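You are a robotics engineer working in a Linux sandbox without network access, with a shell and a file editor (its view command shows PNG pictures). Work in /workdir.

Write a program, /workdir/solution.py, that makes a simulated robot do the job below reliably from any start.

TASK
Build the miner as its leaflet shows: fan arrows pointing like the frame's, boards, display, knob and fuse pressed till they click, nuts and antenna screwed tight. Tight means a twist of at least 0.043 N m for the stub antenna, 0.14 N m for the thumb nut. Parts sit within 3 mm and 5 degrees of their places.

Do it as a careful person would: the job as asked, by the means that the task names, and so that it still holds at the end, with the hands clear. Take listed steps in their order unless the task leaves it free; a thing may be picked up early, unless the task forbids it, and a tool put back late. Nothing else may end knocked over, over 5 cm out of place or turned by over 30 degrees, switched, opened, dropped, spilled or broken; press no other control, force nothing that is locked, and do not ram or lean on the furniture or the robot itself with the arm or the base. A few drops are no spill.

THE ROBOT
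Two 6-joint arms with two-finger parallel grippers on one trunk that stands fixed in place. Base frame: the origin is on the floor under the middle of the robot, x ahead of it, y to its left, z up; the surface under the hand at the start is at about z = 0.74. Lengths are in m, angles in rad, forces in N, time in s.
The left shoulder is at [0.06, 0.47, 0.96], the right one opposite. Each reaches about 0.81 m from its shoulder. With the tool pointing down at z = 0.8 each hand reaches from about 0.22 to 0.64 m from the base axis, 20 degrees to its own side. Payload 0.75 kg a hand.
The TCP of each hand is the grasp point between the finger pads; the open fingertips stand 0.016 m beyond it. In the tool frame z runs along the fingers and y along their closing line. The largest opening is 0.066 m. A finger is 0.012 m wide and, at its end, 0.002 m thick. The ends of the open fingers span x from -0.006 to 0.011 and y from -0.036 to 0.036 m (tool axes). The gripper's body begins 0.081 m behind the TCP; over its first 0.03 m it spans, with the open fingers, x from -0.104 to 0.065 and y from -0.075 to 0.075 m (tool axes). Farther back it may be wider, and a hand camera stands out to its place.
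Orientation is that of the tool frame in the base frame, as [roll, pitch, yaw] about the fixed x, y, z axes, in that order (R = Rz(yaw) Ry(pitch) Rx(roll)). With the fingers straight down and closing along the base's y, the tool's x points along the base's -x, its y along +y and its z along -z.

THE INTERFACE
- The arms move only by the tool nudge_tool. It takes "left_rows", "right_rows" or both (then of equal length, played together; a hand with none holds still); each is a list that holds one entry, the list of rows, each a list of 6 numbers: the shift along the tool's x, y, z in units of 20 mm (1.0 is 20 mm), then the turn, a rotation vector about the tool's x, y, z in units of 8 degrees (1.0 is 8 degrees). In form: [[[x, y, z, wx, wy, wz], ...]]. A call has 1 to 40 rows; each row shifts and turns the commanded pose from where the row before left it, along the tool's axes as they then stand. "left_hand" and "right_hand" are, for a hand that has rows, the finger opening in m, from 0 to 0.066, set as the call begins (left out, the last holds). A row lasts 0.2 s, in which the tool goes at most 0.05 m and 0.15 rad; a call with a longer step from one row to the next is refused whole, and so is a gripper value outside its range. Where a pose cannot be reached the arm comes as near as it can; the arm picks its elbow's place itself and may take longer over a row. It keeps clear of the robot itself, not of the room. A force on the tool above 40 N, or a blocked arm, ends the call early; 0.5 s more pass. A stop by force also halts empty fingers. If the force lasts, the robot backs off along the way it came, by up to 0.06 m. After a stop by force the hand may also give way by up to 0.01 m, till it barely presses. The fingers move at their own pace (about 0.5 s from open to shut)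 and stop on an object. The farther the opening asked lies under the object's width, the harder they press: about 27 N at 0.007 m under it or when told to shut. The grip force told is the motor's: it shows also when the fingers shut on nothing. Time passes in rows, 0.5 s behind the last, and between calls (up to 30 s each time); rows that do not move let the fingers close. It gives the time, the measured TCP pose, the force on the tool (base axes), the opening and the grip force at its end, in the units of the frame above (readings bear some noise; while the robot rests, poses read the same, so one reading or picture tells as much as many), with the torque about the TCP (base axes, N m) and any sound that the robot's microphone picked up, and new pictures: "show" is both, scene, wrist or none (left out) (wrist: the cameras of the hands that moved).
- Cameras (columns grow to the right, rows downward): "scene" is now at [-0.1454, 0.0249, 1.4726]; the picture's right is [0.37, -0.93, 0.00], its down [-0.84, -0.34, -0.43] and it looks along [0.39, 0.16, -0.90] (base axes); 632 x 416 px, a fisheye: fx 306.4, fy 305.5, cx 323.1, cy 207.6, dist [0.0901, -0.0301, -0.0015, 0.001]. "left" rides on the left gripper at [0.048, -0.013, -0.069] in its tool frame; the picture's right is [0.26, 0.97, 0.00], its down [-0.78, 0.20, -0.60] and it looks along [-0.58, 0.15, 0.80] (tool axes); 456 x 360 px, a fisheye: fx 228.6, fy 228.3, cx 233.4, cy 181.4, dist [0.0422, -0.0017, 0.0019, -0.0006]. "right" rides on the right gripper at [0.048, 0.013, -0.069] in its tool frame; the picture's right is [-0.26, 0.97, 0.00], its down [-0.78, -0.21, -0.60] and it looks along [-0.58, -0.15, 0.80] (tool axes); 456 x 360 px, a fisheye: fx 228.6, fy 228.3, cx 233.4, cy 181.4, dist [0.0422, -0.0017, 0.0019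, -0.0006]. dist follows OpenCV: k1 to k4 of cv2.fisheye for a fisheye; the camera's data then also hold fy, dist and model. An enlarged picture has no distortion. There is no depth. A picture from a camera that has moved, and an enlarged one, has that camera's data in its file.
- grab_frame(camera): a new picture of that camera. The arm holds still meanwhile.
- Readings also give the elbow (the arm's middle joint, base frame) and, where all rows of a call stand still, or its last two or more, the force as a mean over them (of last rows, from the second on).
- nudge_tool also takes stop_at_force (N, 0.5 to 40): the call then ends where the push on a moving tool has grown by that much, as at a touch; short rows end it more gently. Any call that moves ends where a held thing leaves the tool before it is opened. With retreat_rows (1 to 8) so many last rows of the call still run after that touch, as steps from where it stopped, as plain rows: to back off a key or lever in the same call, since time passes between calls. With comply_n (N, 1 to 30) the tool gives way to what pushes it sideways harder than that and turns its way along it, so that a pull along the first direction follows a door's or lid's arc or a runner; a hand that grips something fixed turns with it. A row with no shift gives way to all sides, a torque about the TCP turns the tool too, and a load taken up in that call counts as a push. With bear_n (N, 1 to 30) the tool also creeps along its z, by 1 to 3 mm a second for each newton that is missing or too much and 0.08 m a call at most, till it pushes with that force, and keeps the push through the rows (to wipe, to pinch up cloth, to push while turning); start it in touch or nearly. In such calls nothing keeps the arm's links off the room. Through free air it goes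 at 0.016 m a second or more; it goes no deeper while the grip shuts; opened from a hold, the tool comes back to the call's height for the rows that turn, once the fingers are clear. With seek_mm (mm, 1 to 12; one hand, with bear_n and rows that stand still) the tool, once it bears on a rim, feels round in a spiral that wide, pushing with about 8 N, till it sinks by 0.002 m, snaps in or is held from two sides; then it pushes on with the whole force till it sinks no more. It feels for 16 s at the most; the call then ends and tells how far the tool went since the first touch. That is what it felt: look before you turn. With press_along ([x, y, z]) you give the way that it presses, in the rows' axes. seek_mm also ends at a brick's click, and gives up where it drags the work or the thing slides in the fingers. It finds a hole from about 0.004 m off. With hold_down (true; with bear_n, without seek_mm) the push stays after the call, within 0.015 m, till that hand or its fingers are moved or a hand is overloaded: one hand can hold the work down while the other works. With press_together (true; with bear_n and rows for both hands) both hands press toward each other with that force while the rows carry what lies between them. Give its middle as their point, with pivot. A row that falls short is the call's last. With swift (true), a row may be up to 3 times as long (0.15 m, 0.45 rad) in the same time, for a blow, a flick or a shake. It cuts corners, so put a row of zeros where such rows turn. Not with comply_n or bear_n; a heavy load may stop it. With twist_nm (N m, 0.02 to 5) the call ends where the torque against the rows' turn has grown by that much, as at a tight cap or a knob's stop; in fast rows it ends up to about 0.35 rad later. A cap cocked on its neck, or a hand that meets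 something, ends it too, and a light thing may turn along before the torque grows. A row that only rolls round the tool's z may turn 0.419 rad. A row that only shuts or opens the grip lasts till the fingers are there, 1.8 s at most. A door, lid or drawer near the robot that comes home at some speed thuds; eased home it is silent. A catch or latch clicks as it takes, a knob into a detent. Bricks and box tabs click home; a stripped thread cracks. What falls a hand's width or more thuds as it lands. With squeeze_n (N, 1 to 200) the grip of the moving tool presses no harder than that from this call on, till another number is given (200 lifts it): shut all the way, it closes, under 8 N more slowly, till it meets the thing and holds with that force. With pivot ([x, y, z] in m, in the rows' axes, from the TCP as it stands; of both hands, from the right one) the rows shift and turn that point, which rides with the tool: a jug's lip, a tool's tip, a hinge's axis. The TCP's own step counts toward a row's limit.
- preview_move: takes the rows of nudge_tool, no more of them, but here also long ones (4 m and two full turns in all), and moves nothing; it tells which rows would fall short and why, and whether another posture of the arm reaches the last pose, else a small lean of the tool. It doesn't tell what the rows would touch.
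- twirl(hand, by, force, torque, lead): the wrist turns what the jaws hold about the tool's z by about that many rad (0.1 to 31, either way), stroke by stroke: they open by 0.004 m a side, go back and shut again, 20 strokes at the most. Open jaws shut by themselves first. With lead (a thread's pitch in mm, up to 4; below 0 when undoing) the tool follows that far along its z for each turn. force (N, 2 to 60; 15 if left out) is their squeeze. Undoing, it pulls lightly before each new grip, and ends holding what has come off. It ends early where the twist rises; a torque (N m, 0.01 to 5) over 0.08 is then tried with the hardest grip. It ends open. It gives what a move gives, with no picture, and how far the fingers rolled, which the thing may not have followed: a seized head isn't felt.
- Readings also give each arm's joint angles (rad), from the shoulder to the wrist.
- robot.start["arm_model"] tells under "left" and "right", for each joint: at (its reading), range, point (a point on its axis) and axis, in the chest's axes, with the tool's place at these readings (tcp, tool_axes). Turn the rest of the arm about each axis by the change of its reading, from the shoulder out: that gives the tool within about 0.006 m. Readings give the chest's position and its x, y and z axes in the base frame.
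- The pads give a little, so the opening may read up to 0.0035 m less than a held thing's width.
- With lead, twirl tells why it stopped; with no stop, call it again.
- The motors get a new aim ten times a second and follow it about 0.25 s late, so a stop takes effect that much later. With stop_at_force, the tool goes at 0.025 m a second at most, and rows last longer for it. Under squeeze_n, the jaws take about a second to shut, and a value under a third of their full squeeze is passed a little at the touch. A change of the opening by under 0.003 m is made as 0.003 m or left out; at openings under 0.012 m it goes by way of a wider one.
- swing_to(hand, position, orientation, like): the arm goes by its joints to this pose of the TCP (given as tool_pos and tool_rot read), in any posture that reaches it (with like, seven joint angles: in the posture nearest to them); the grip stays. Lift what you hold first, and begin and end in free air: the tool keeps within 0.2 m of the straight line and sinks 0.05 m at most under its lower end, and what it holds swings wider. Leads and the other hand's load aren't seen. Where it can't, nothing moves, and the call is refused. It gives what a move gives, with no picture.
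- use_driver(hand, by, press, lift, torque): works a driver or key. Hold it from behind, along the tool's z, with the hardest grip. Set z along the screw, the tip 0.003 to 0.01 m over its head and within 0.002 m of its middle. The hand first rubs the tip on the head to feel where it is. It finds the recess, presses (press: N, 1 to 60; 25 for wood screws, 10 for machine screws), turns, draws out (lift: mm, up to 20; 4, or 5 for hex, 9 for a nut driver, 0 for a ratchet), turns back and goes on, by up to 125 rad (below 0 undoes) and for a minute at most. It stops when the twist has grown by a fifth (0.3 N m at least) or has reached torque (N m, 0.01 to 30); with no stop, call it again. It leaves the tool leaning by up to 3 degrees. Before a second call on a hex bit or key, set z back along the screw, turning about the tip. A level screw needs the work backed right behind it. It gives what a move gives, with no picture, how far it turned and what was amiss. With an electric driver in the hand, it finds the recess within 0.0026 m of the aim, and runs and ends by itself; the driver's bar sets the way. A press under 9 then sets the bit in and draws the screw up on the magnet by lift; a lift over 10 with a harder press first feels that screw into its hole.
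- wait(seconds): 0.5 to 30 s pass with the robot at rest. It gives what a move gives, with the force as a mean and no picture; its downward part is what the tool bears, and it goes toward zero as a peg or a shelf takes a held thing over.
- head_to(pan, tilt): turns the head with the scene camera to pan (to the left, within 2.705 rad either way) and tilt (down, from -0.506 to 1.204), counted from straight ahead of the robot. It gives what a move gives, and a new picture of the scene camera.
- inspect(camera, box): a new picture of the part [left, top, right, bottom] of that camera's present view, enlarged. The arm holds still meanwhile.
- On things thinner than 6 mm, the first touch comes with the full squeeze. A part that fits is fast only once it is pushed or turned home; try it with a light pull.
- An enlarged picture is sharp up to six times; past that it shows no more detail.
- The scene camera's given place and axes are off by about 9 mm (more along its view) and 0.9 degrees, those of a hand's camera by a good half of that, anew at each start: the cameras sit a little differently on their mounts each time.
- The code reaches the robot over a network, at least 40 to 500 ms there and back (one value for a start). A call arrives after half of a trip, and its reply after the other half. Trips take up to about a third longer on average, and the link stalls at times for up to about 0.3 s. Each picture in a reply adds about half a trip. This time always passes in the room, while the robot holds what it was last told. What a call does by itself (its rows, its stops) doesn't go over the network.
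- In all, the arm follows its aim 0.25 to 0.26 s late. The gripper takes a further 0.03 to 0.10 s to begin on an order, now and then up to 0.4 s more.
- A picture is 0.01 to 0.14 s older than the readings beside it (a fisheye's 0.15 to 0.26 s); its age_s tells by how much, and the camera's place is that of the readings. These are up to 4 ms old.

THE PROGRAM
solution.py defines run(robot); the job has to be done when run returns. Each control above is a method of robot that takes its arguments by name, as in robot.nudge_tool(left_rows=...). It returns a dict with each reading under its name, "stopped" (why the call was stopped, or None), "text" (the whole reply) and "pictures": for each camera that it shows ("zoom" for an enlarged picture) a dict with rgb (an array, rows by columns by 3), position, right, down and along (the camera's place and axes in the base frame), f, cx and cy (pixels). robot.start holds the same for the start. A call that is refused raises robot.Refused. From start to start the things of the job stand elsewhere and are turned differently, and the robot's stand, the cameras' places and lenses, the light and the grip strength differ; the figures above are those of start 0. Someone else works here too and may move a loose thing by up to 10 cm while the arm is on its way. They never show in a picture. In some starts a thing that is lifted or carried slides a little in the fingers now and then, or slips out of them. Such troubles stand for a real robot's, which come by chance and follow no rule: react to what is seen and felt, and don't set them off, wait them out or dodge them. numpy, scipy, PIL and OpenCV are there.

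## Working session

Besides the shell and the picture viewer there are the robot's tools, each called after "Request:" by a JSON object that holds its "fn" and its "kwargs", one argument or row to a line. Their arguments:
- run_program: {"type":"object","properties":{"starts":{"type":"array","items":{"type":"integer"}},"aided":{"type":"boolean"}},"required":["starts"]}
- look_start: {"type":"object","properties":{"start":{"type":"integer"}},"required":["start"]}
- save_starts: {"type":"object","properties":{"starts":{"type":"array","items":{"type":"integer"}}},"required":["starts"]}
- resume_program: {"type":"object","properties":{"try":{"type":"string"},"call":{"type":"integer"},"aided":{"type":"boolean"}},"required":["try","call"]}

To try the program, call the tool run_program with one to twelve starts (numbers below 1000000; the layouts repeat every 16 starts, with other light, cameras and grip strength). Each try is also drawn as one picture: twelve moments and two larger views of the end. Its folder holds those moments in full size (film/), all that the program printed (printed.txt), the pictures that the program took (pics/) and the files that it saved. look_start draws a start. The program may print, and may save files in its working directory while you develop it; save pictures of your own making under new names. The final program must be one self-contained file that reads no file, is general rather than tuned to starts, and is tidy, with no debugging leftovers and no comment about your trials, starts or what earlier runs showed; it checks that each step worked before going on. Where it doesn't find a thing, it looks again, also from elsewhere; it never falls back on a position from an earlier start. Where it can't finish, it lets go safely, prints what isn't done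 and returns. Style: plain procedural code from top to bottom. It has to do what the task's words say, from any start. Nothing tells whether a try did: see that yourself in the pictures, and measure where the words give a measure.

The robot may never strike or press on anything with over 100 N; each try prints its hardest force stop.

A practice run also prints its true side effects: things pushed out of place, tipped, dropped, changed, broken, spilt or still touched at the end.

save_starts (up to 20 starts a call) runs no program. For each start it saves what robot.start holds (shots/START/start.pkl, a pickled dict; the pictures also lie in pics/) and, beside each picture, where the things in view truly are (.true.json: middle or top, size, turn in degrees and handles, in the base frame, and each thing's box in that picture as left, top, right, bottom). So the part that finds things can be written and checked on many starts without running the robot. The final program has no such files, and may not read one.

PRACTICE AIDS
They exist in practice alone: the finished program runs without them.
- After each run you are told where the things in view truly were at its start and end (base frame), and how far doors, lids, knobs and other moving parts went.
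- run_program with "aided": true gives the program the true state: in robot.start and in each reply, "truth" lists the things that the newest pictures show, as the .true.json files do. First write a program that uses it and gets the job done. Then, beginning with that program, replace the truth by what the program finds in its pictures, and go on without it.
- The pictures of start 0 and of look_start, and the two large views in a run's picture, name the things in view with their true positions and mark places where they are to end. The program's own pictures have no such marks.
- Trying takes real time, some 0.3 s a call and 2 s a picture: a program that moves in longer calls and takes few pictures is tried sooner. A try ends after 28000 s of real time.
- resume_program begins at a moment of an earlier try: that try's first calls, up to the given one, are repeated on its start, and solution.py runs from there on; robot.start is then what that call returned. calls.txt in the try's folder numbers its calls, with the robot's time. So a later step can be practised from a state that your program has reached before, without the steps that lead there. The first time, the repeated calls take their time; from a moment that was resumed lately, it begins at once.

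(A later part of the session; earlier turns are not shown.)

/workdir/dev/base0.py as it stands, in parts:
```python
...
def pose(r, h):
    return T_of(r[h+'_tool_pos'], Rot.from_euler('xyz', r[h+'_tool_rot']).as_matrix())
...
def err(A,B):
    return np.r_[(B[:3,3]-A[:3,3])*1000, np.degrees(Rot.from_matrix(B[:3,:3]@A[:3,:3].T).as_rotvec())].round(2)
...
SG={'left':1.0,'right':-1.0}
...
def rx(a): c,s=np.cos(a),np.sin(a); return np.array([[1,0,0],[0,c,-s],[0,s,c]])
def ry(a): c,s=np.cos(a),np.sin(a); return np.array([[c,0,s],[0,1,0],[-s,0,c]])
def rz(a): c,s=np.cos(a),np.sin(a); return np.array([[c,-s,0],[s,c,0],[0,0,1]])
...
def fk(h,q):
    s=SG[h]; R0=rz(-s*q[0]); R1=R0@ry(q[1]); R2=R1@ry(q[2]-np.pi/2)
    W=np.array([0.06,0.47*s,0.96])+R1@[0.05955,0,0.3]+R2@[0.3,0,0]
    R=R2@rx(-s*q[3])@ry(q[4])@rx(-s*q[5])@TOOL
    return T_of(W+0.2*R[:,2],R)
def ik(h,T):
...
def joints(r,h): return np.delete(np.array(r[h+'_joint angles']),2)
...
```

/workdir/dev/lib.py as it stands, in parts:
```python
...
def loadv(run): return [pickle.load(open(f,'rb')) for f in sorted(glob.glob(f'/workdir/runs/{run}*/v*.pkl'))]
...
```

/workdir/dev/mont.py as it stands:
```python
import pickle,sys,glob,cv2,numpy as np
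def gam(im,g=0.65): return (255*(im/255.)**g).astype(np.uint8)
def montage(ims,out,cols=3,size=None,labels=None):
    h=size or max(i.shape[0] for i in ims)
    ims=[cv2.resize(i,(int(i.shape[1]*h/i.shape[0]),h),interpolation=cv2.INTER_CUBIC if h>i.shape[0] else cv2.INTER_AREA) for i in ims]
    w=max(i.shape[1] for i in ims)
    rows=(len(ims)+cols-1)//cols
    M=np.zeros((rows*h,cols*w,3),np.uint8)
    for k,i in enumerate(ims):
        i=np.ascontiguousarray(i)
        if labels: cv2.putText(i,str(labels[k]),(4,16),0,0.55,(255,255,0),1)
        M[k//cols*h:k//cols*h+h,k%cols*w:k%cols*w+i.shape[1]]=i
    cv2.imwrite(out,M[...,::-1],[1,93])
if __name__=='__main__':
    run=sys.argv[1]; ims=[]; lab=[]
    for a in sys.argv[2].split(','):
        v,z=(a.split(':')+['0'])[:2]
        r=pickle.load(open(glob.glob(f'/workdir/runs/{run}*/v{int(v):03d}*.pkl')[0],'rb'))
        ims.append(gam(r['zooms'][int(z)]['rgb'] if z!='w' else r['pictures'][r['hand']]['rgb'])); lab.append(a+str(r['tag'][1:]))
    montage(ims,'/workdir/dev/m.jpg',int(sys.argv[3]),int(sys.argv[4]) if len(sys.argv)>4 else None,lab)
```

View /workdir/dev/m.jpg

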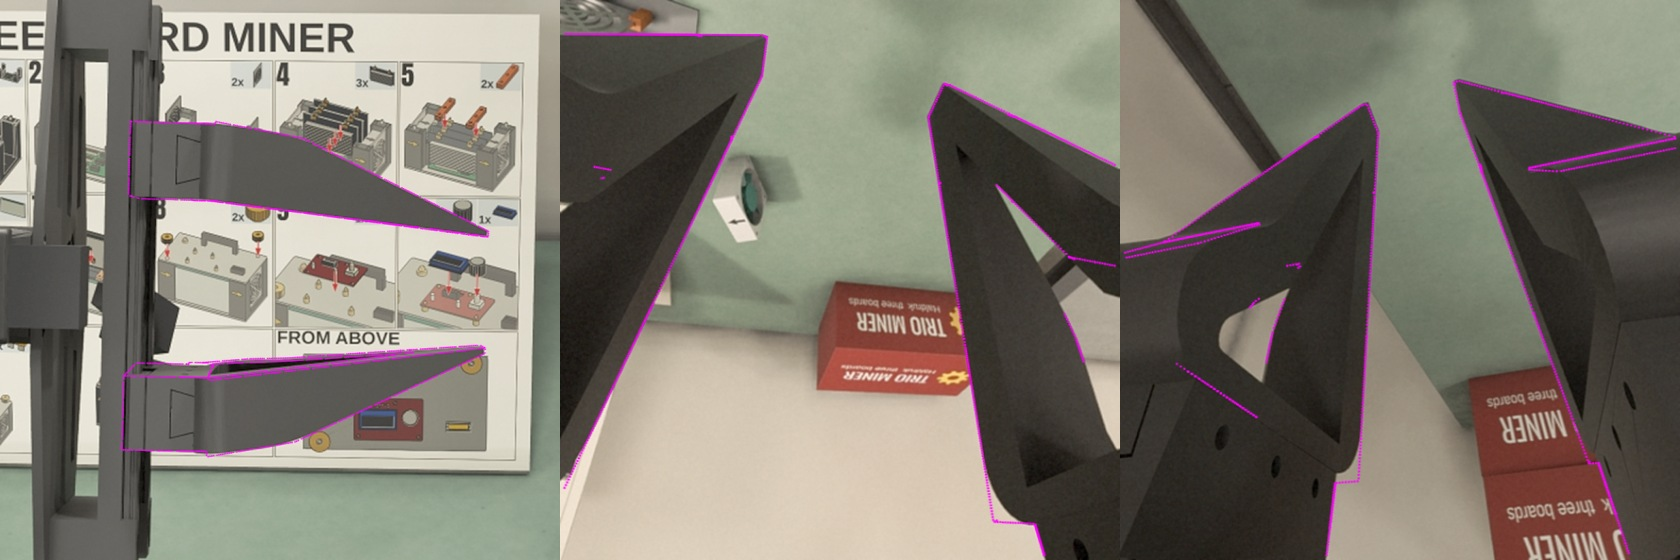

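View /workdir/dev/top0.png

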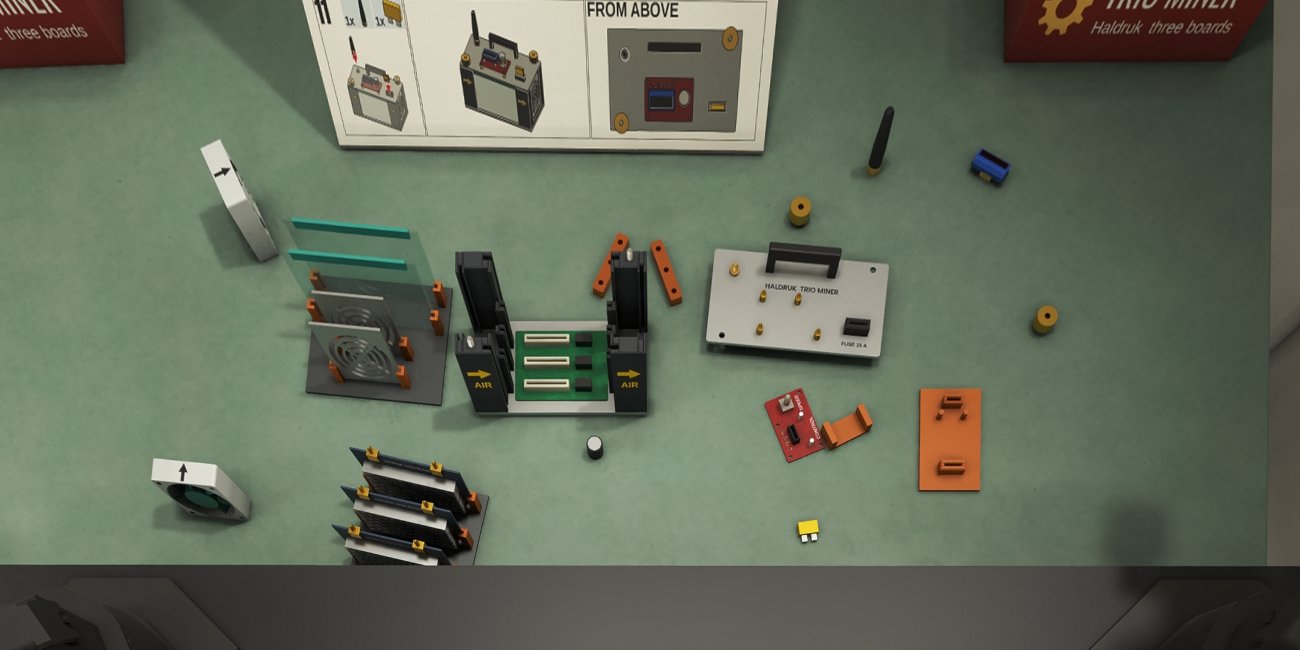

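```bash
cd /workdir && python3 -c "
import pickle,cv2,sys
sys.path.insert(0,'dev')
from mont import *
r=pickle.load(open('runs/009_start0/leaflet.pkl','rb'))
print([z['rgb'].shape for z in r['zooms']])
montage([z['rgb'] for z in r['zooms']],'dev/m.jpg',3,600)
"
```

```text
[(632, 632, 3), (632, 632, 3), (632, 632, 3), (632, 632, 3)]
```

View /workdir/dev/m.jpg

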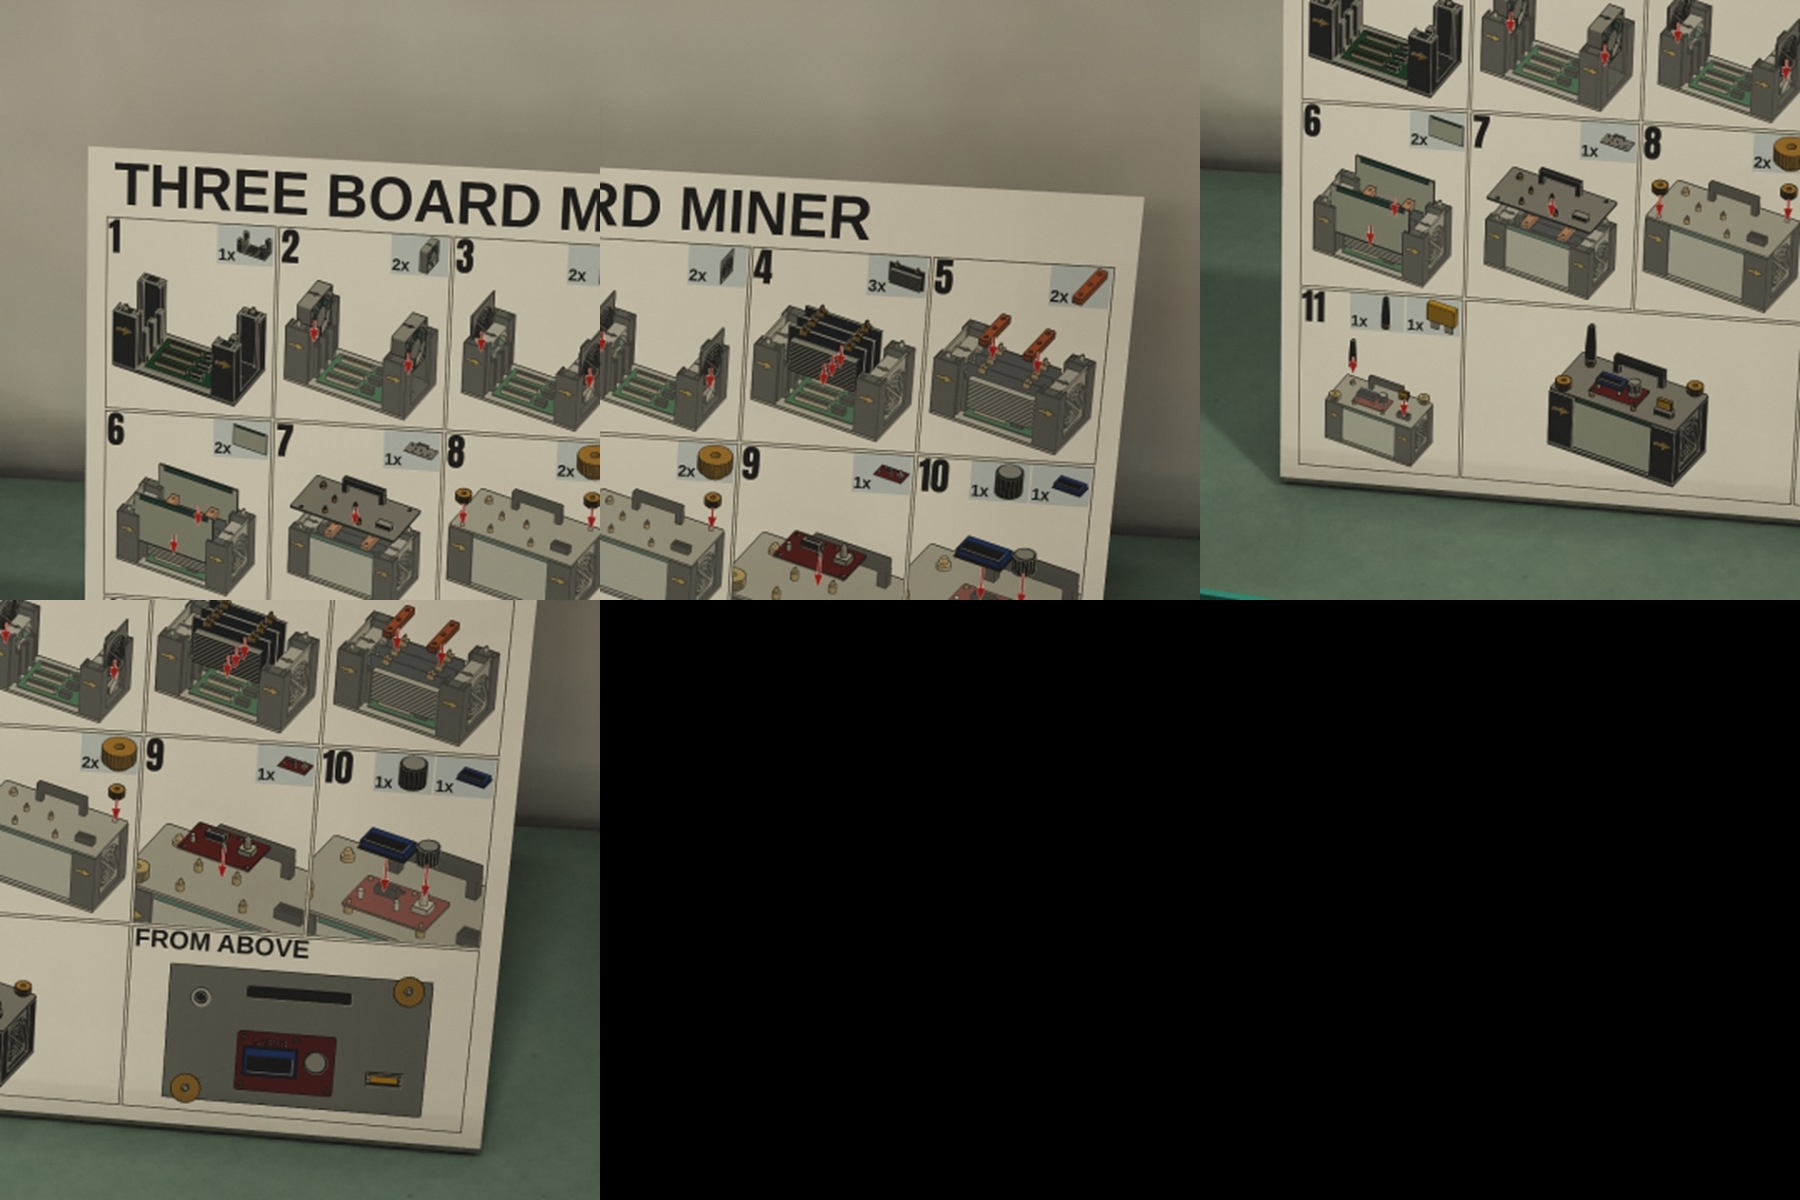

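```bash
cd /workdir/dev && python3 -c "
import cv2,numpy as np
from mont import *
ims=[]
for k in range(16):
    im=cv2.imread(f'top{k}.png')[...,::-1].copy()
    for s in (1,-1): cv2.circle(im,(int(650-s*470),800-60),580,(255,0,255),2)
    ims.append(gam(im[40:600,130:1200],0.8))
montage(ims[:8],'m.jpg',3,330,list(range(8))); montage(ims[8:],'m2.jpg',3,330,list(range(8,16)))
"
```

```text
(no output)
```

View /workdir/dev/m.jpg

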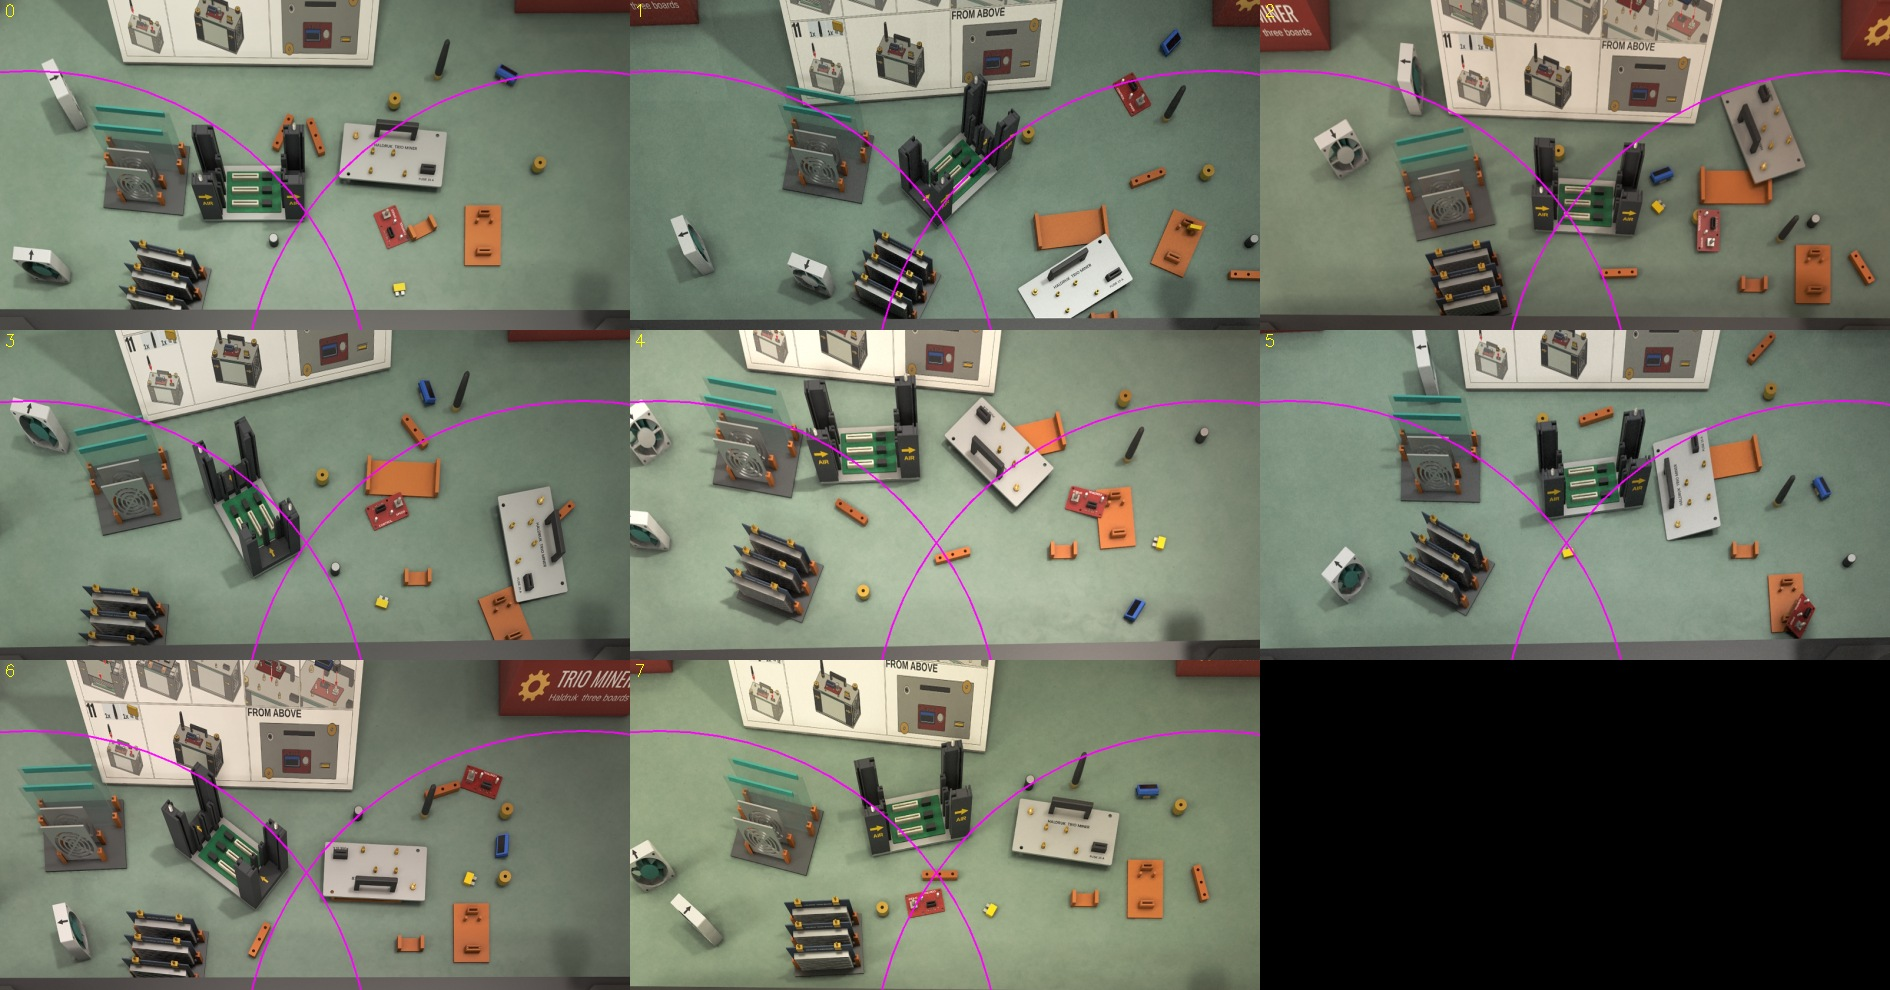

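View /workdir/dev/m2.jpg

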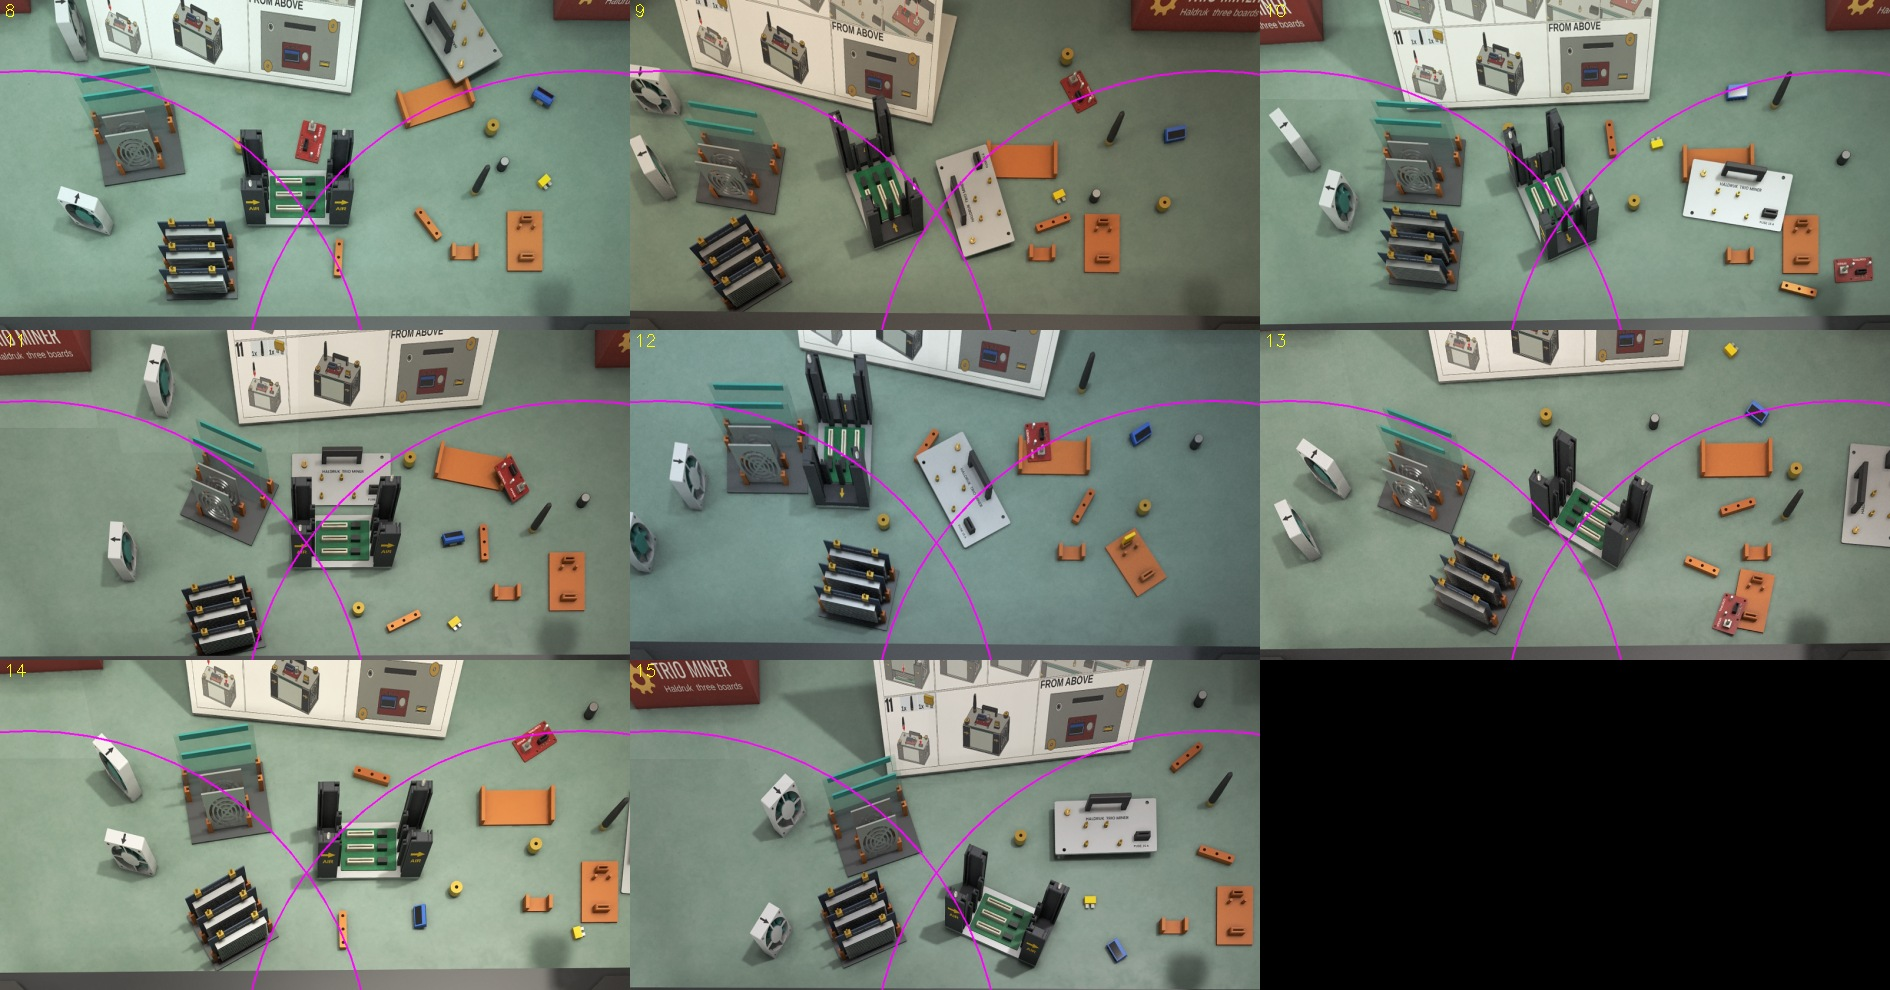

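```bash
cd /workdir/dev && python3 -c "
import pickle,glob,numpy as np
import base0 as B
for f in sorted(glob.glob('../shots/*/start.pkl'))[:16]:
    r=pickle.load(open(f,'rb'))
    print(f[9:11],[B.err(B.fk(h,B.joints(r,h)),B.pose(r,h))[:3] for h in ('left','right')],r['chest position'],B.pose(r,'left')[:3,3],B.pose(r,'right')[:3,3])
print(r['arm_model']['left'])
import json
print(open(glob.glob('../shots/0/pics/*scene*.true.json')[0]).read()[:900])
"; tail -5 ../runs/017_start0/calls.txt; ls ../runs/017_start0 ../runs/011_start0 | head -30
```

```text
0/ [array([-0.23, -0.01, -0.28]), array([ 0.01, -0.33, -0.33])] [-0.0001, -0.0002, 0.9602] [0.3907 0.2956 0.9985] [ 0.3411 -0.0872  1.0334]
1/ [array([0.4 , 0.14, 0.06]), array([ 0.05, -0.21,  0.29])] [0.0, 0.0001, 0.9601] [0.3372 0.1037 0.9714] [ 0.2634 -0.1198  1.089 ]
10 [array([0.17, 0.06, 0.1 ]), array([ 0.08, -0.01,  0.22])] [0.0, 0.0001, 0.96] [0.3528 0.272  1.0957] [ 0.3446 -0.0723  1.0103]
11 [array([ 0.07, -0.01,  0.26]), array([ 0.09, -0.14, -0.11])] [-0.0002, 0.0, 0.96] [0.3643 0.2053 1.019 ] [ 0.3336 -0.114   1.0208]
12 [array([-0.19,  0.05,  0.27]), array([-0.16,  0.41,  0.44])] [-0.0001, -0.0, 0.96] [0.3491 0.2308 0.9996] [ 0.2856 -0.0391  1.0534]
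13 [array([0.63, 0.07, 0.27]), array([ 0.3 , -0.57,  0.4 ])] [-0.0, -0.0001, 0.9601] [0.3142 0.1627 1.0405] [ 0.3339 -0.1143  1.0312]
14 [array([0.6 , 0.25, 0.71]), array([ 0.37, -0.39, -0.28])] [-0.0, 0.0001, 0.96] [0.378  0.1781 0.9969] [ 0.2747 -0.0907  1.0766]
15 [array([ 0.43, -0.55,  0.7 ]), array([0.41, 0.26, 0.68])] [0.0002, 0.0001, 0.96] [0.3335 0.116  1.0185] [ 0.2742 -0.091   1.0561]
2/ [array([ 0.28, -0.37,  0.19]), array([ 0.13, -0.38,  0.24])] [0.0002, 0.0, 0.9599] [0.3773 0.179  1.0027] [ 0.3268 -0.133   1.0357]
3/ [array([0.4 , 0.23, 0.25]), array([-0.34, -0.08, -0.21])] [0.0001, 0.0, 0.96] [0.4097 0.366  1.0334] [ 0.3495 -0.0428  1.0132]
4/ [array([-0.18, -0.17, -0.02]), array([-0.27,  0.18, -0.18])] [-0.0001, 0.0001, 0.9601] [0.4097 0.2495 1.0007] [ 0.3456 -0.0682  1.0349]
5/ [array([ 0.16, -0.06,  0.36]), array([ 0.5 , -0.33, -0.02])] [0.0001, -0.0, 0.96] [0.2739 0.0948 1.0763] [ 0.2706 -0.1024  1.0631]
6/ [array([0.3 , 0.21, 0.24]), array([ 0.29, -0.3 , -0.13])] [-0.0, -0.0001, 0.9601] [0.4041 0.3672 1.0115] [ 0.35   -0.0233  0.9703]
7/ [array([-0.19, -0.03, -0.28]), array([0.29, 0.06, 0.94])] [0.0, -0.0, 0.96] [0.4195 0.3346 1.0267] [ 0.348  -0.0476  0.9702]
8/ [array([-0.02, -0.51,  0.15]), array([-0.05,  0.2 ,  1.01])] [0.0, 0.0001, 0.96] [0.3116 0.1688 1.0869] [ 0.2776 -0.0797  1.0647]
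9/ [array([ 0.39, -0.41,  0.67]), array([ 0.35, -0.02,  0.67])] [-0.0, 0.0, 0.96] [0.4303 0.3822 1.0456] [ 0.349  -0.038   0.9701]
{'at': [0.23283, 0.08395, 0.0, 1.51599, -0.00035, 1.56242, 0.23003], 'range': [[-3.05433, 3.05433], [-1.81514, 1.22173], [0.0, 0.0], [0.03491, 3.10669], [-3.05433, 3.05433], [-1.8326, 2.19911], [-3.05433, 3.05433]], 'point': [[0.06, 0.47, -0.048], [0.06, 0.47, 0.0], [0.06, 0.47, 0.0], [0.1422, 0.4505, 0.2939], [0.3367, 0.4044, 0.2881], [0.434, 0.3813, 0.2852], [0.4319, 0.3819, 0.1805]], 'axis': [[0.0, 0.0, -1.0], [0.2307, 0.973, 0.0], [0.0, 0.0, 0.0], [0.2307, 0.973, 0.0], [-0.9726, 0.2306, 0.0291], [0.2307, 0.973, 0.0004], [0.02, -0.0052, 0.9998]], 'slides': [False, False, False, False, False, False, False], 'tcp': [0.4301, 0.3823, 0.0855], 'tool_axes': [[-0.9998, 0.002, 0.0192], [0.0021, 1.0, 0.0051], [-0.0192, 0.0052, -0.9998]]}
{"time_s": 0.0, "things": [{"name": "miner frame", "centre": [0.415, 0.1, 0.786], "size": [0.17, 0.09, 0.092], "yaw": -90.0, "tilt": 0, "foot_top_z": [0.74, 0.832], "box": [342, 103, 412, 161]}, {"name": "case fan", "centre": [0.554, 0.406, 0.77], "size": [0.02, 0.06, 0.06], "yaw": -65.0, "tilt": 0, "foot_top_z": [0.74, 0.8], "box": [295, 66, 304, 91]}, {"name": "case fan", "centre": [0.279, 0.442, 0.77], "size": [0.02, 0.06, 0.06], "yaw": -6.0, "tilt": 0, "foot_top_z": [0.74, 0.8], "box": [237, 123, 262, 148]}, {"name": "fan guard", "centre": [0.402, 0.287, 0.78], "size": [0.065, 0.002, 0.069], "yaw": -96.0, "tilt": 1, "foot_top_z": [0.745, 0.814], "box": [303, 105, 324, 128]}, {"name": "fan guard", "centre": [0.43, 0.285, 0.78], "size": [0.065, 0.002, 0.069], "yaw": -96.0, "tilt": 1, "foot_top_z": [0.745, 0.814], "box": [308, 99, 328, 122]}, {"name": "copper bus bar", "centre": [0.508,
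141 170.3 s nudge_tool
142 171.5 s nudge_tool
143 172.7 s nudge_tool
144 174.0 s nudge_tool
145 175.1 s nudge_tool
../runs/011_start0:
calls.txt
film
film.png
log.txt
pics
printed.txt
solution.py
v000_big.pkl
v001_big.pkl
v002_big.pkl
v003_big.pkl
v004_small.pkl
v005_small.pkl
v006_small.pkl
v007_small.pkl
v008_small.pkl
v009_small.pkl
v010_small.pkl
v011_small.pkl
v012_small.pkl
v013_small.pkl
v014_small.pkl
v015_small.pkl
v016_big.pkl
v017_big.pkl
v018_big.pkl
v019_big.pkl
v020_big.pkl
v021_big.pkl
```

```bash
cd /workdir/dev && cat > sag.py <<'E'
from lib import *
import base0 as B
rows=[]
for run in ('008','009','011'):
    for v in loadv(run):
        if 'cmd' not in v or (run=='011' and v['tag'][0]!='big'): continue
        h=v['hand']; q=B.ik(h,B.pose(v,h)); c=B.ik(h,v['cmd'])
        if q is None or c is None or abs(c-q).max()>0.08: continue
        s=B.SG[h]; R0=rz(-s*q[0]); R1=R0@ry(q[1]); R2=R1@ry(q[2]-np.pi/2); R3=R2@rx(-s*q[3]); R4=R3@ry(q[4]); R5=R4@rx(-s*q[5])
        ax=[-s*UP,R0[:,1],R0[:,1],-s*R2[:,0],R3[:,1],-s*R4[:,0]]
        vs=[R1@[0.05955,0,0.3],R2@[0.3,0,0],R4@[0.2,0,0],R5@[0,0,0.1]]
        rows.append((run,c-q,[[np.cross(x,-UP)@a for x in vs] for a in ax]))
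for run in ('008','009','011'):
  L=np.array([r[1] for r in rows if r[0]==run]); A=np.array([r[2] for r in rows if r[0]==run]); print(run,len(L))
  for j,cols in enumerate([[],[0,1,2],[1,2],[2,3],[2,3],[3]]):
    X=A[:,j][:,cols]
    k=np.linalg.lstsq(X,L[:,j],rcond=None)[0] if cols else np.zeros(0)
    print(' ',j,k/DEG,(L[:,j]-X@k).std().round(4)/DEG,L[:,j].mean().round(4)/DEG)
E
python3 sag.py
```

```text
008 42
  0 [] 0.22345354010102106 0.057295779513082325
  1 [-2.6286 -0.1001 -9.3403] 0.395340878640268 -0.37242256683503505
  2 [1.3576 5.2145] 0.38961130068895977 0.34377467707849396
  3 [ 0.0363 -0.2732] 0.2692901637114869 0.3609634109324186
  4 [-0.0454 -0.6841] 0.23491269600363754 -0.3036676314193363
  5 [-187.6561] 0.27501974166279514 0.27501974166279514
009 64
  0 [] 0.2807493196141034 0.03437746770784939
  1 [ -6.2082   4.9478 -10.9476] 0.5958761069360561 -0.08594366926962349
  2 [0.0645 2.7545] 0.4469070802020421 0.017188733853924696
  3 [-0.0685 -0.7575] 0.7219268218648373 -0.4411775022507339
  4 [-0.026  -0.0422] 0.25210142985756223 -0.2291831180523293
  5 [9.7451] 0.5786873730821315 0.418259190445501
011 50
  0 [] 0.17188733853924698 0.040107045659157625
  1 [ 0.4227 -3.4042 -6.913 ] 0.5213915935690492 -1.1287268564077217
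  2 [-2.2967  4.5775] 0.4469070802020421 -0.5271211715203573
  3 [-3.5329 -0.5093] 0.1432394487827058 0.005729577951308232
  4 [-2.7449 -0.1249] 0.21772396214971282 -0.08594366926962349
  5 [3.3136] 0.246371851906254 0.23491269600363754
```

```bash
cd /workdir/dev && python3 mont.py 008 19:0,22:0,25:0,28:0,31:0,35:0,39:0,42:0,45:0,48:0 5 380
```

```text
(no output)
```

View /workdir/dev/m.jpg

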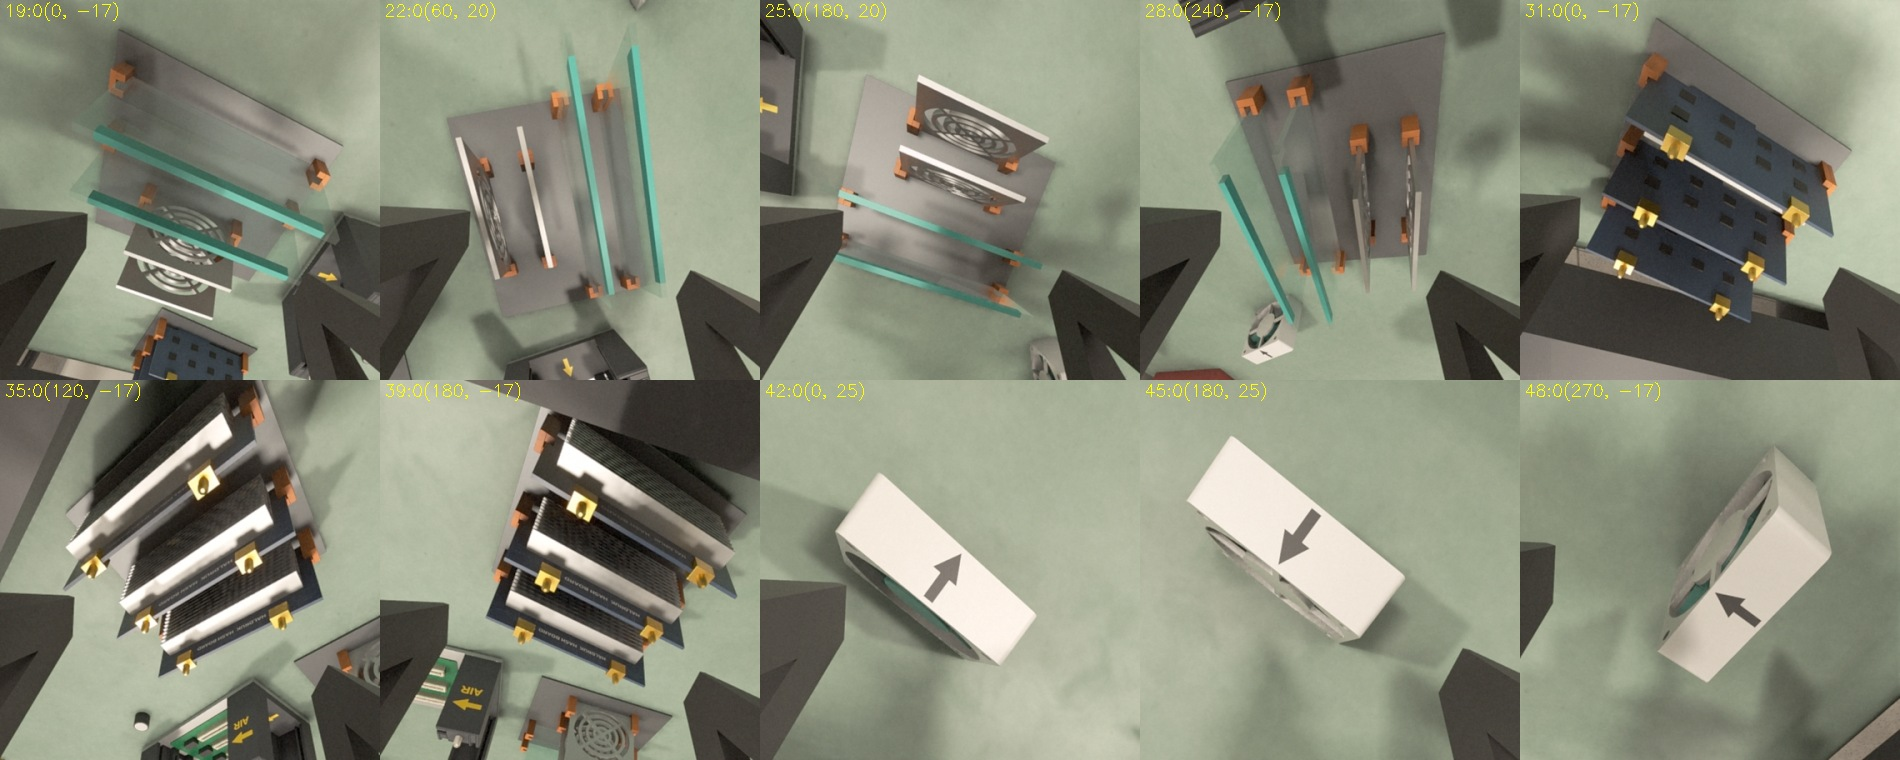

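```bash
cd /workdir && python3 - <<'E'
import pickle,sys
sys.path.insert(0,'dev')
for n in ('frame','fingers','board'):
    print(n,', '.join(f'{k}={v:.2f}' for k,v in pickle.load(open(f'dev/par_{n}.pkl','rb')).items()))
import glob,numpy as np
for f in sorted(glob.glob('runs/006_start0/t*.pkl'))[:4]:
    r=pickle.load(open(f,'rb')); p=r['pictures']['zoom'] if 'pictures' in r else r
    print(p['position'],p['f'],p['cx'],p['cy'],[k for k in p if k not in ('rgb',)])
r=pickle.load(open('runs/011_start0/v004_small.pkl','rb')); print(r['text'][:1500])
E
```

```text
frame zb=6.20, zp=7.55, sx=-13.95, zs=15.01, sa=22.13, sb=3.77, sc=19.47, sd=1.09, sv=0.73, zc=14.96, fx=53.11, zf=14.03, al=16.29, ash=1.65, ah=8.25, ab=4.23, g0=47.62, g1=52.06, g2=55.99, g3=53.09, ga=1.14, gb=4.37, gc=3.97, gv=1.09, zg=53.86, bv=0.89, bw=0.73, x1=82.25, x2=79.14, x3=77.02, xa=78.09, xb=83.31, xc=61.48, xd=55.04, x4=60.42, x5=56.10, x6=53.09, yr=27.10, yg=32.97, yf=30.52, y1=37.63, y2=41.41, zt=84.00, bz=57.91, bl=22.39, bsh=2.33, bh=11.31, bb=5.81, tx=70.08, ty=38.04, tr=2.53, tz=92.46, tb=1.63, tr2=1.55
fingers tip=14.80, i0=-0.16, i1=5.30, o0=0.94, o1=21.85, o2=26.69, b0=-0.65, b1=18.75, f0=8.77, f1=10.33, za=-4.15, ap=2.61, wb=7.79, wf=10.50, zk=-37.87, zl=-48.60, xl=28.23, x0=-18.74, x1=20.42, i2=7.91, zb=-58.44, x2=-18.72, zc=-65.18, ze=-79.72
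board t=0.86, z0=4.48, z1=63.35, ta=-33.00, tb=5.05, hx=44.25, hy=10.93, h0=2.48, h1=47.61, xt=30.09, tw=5.04, tt=3.51, t0=56.60, t1=64.32, r=1.88, b=1.90, r2=0.72, cw=3.95, ct=1.79, c0=11.00, c1=32.96, c2=17.11, c3=37.43
[-1.235e-01  1.000e-04  1.490e+00] 1524.4 1026.8 461.3 ['position', 'right', 'down', 'along', 'f', 'cx', 'cy', 'age_s']
[-1.235e-01  1.000e-04  1.490e+00] 1797.4 615.0 478.4 ['position', 'right', 'down', 'along', 'f', 'cx', 'cy', 'age_s']
[-1.235e-01  1.000e-04  1.490e+00] 1795.1 18.3 478.2 ['position', 'right', 'down', 'along', 'f', 'cx', 'cy', 'age_s']
[-1.235e-01  1.000e-04  1.490e+00] 1537.6 -402.7 462.5 ['position', 'right', 'down', 'along', 'f', 'cx', 'cy', 'age_s']
clock: 21.5
left_tool_pos: [0.2704, 0.5595, 1.096]
left_tool_rot: [-3.138, -0.016, -3.14]
left_contact_force: [-0.1, 0.7, 0.2]
left_mean force: [0.82, 0.05, 0.0]
left_torque: [-0.01, -0.01, 0.01]
left_opening: 0.0661
left_finger_force: 0.1
left_joint angles: [-0.4, -0.414, 0.0, 1.861, -0.003, 1.71, -0.4]
left_elbow: [-0.0011, 0.4441, 1.2589]
right_tool_pos: [0.4668, -0.0997, 0.9804]
right_tool_rot: [-3.016, 0.004, -1.037]
right_contact_force: [-4.0, -3.3, -0.6]
right_mean force: [-3.89, -3.66, -1.58]
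right_torque: [0.04, -0.03, -0.01]
right_opening: 0.0661
right_finger_force: 0.0
right_joint angles: [0.747, 0.635, 0.0, 0.894, -0.024, 1.491, -1.358]
right_elbow: [0.2262, -0.316, 1.1659]
right joints allow a turn about the tool's z of: [4.363, -1.571]
chest position: [-0.0001, -0.0002, 0.9602]
chest axes: [[1.0, 0.0, 0.0], [0.0, 1.0, 0.0], [0.0, 0.0, 1.0]]
head pan, tilt: [0.384, 1.131]
```

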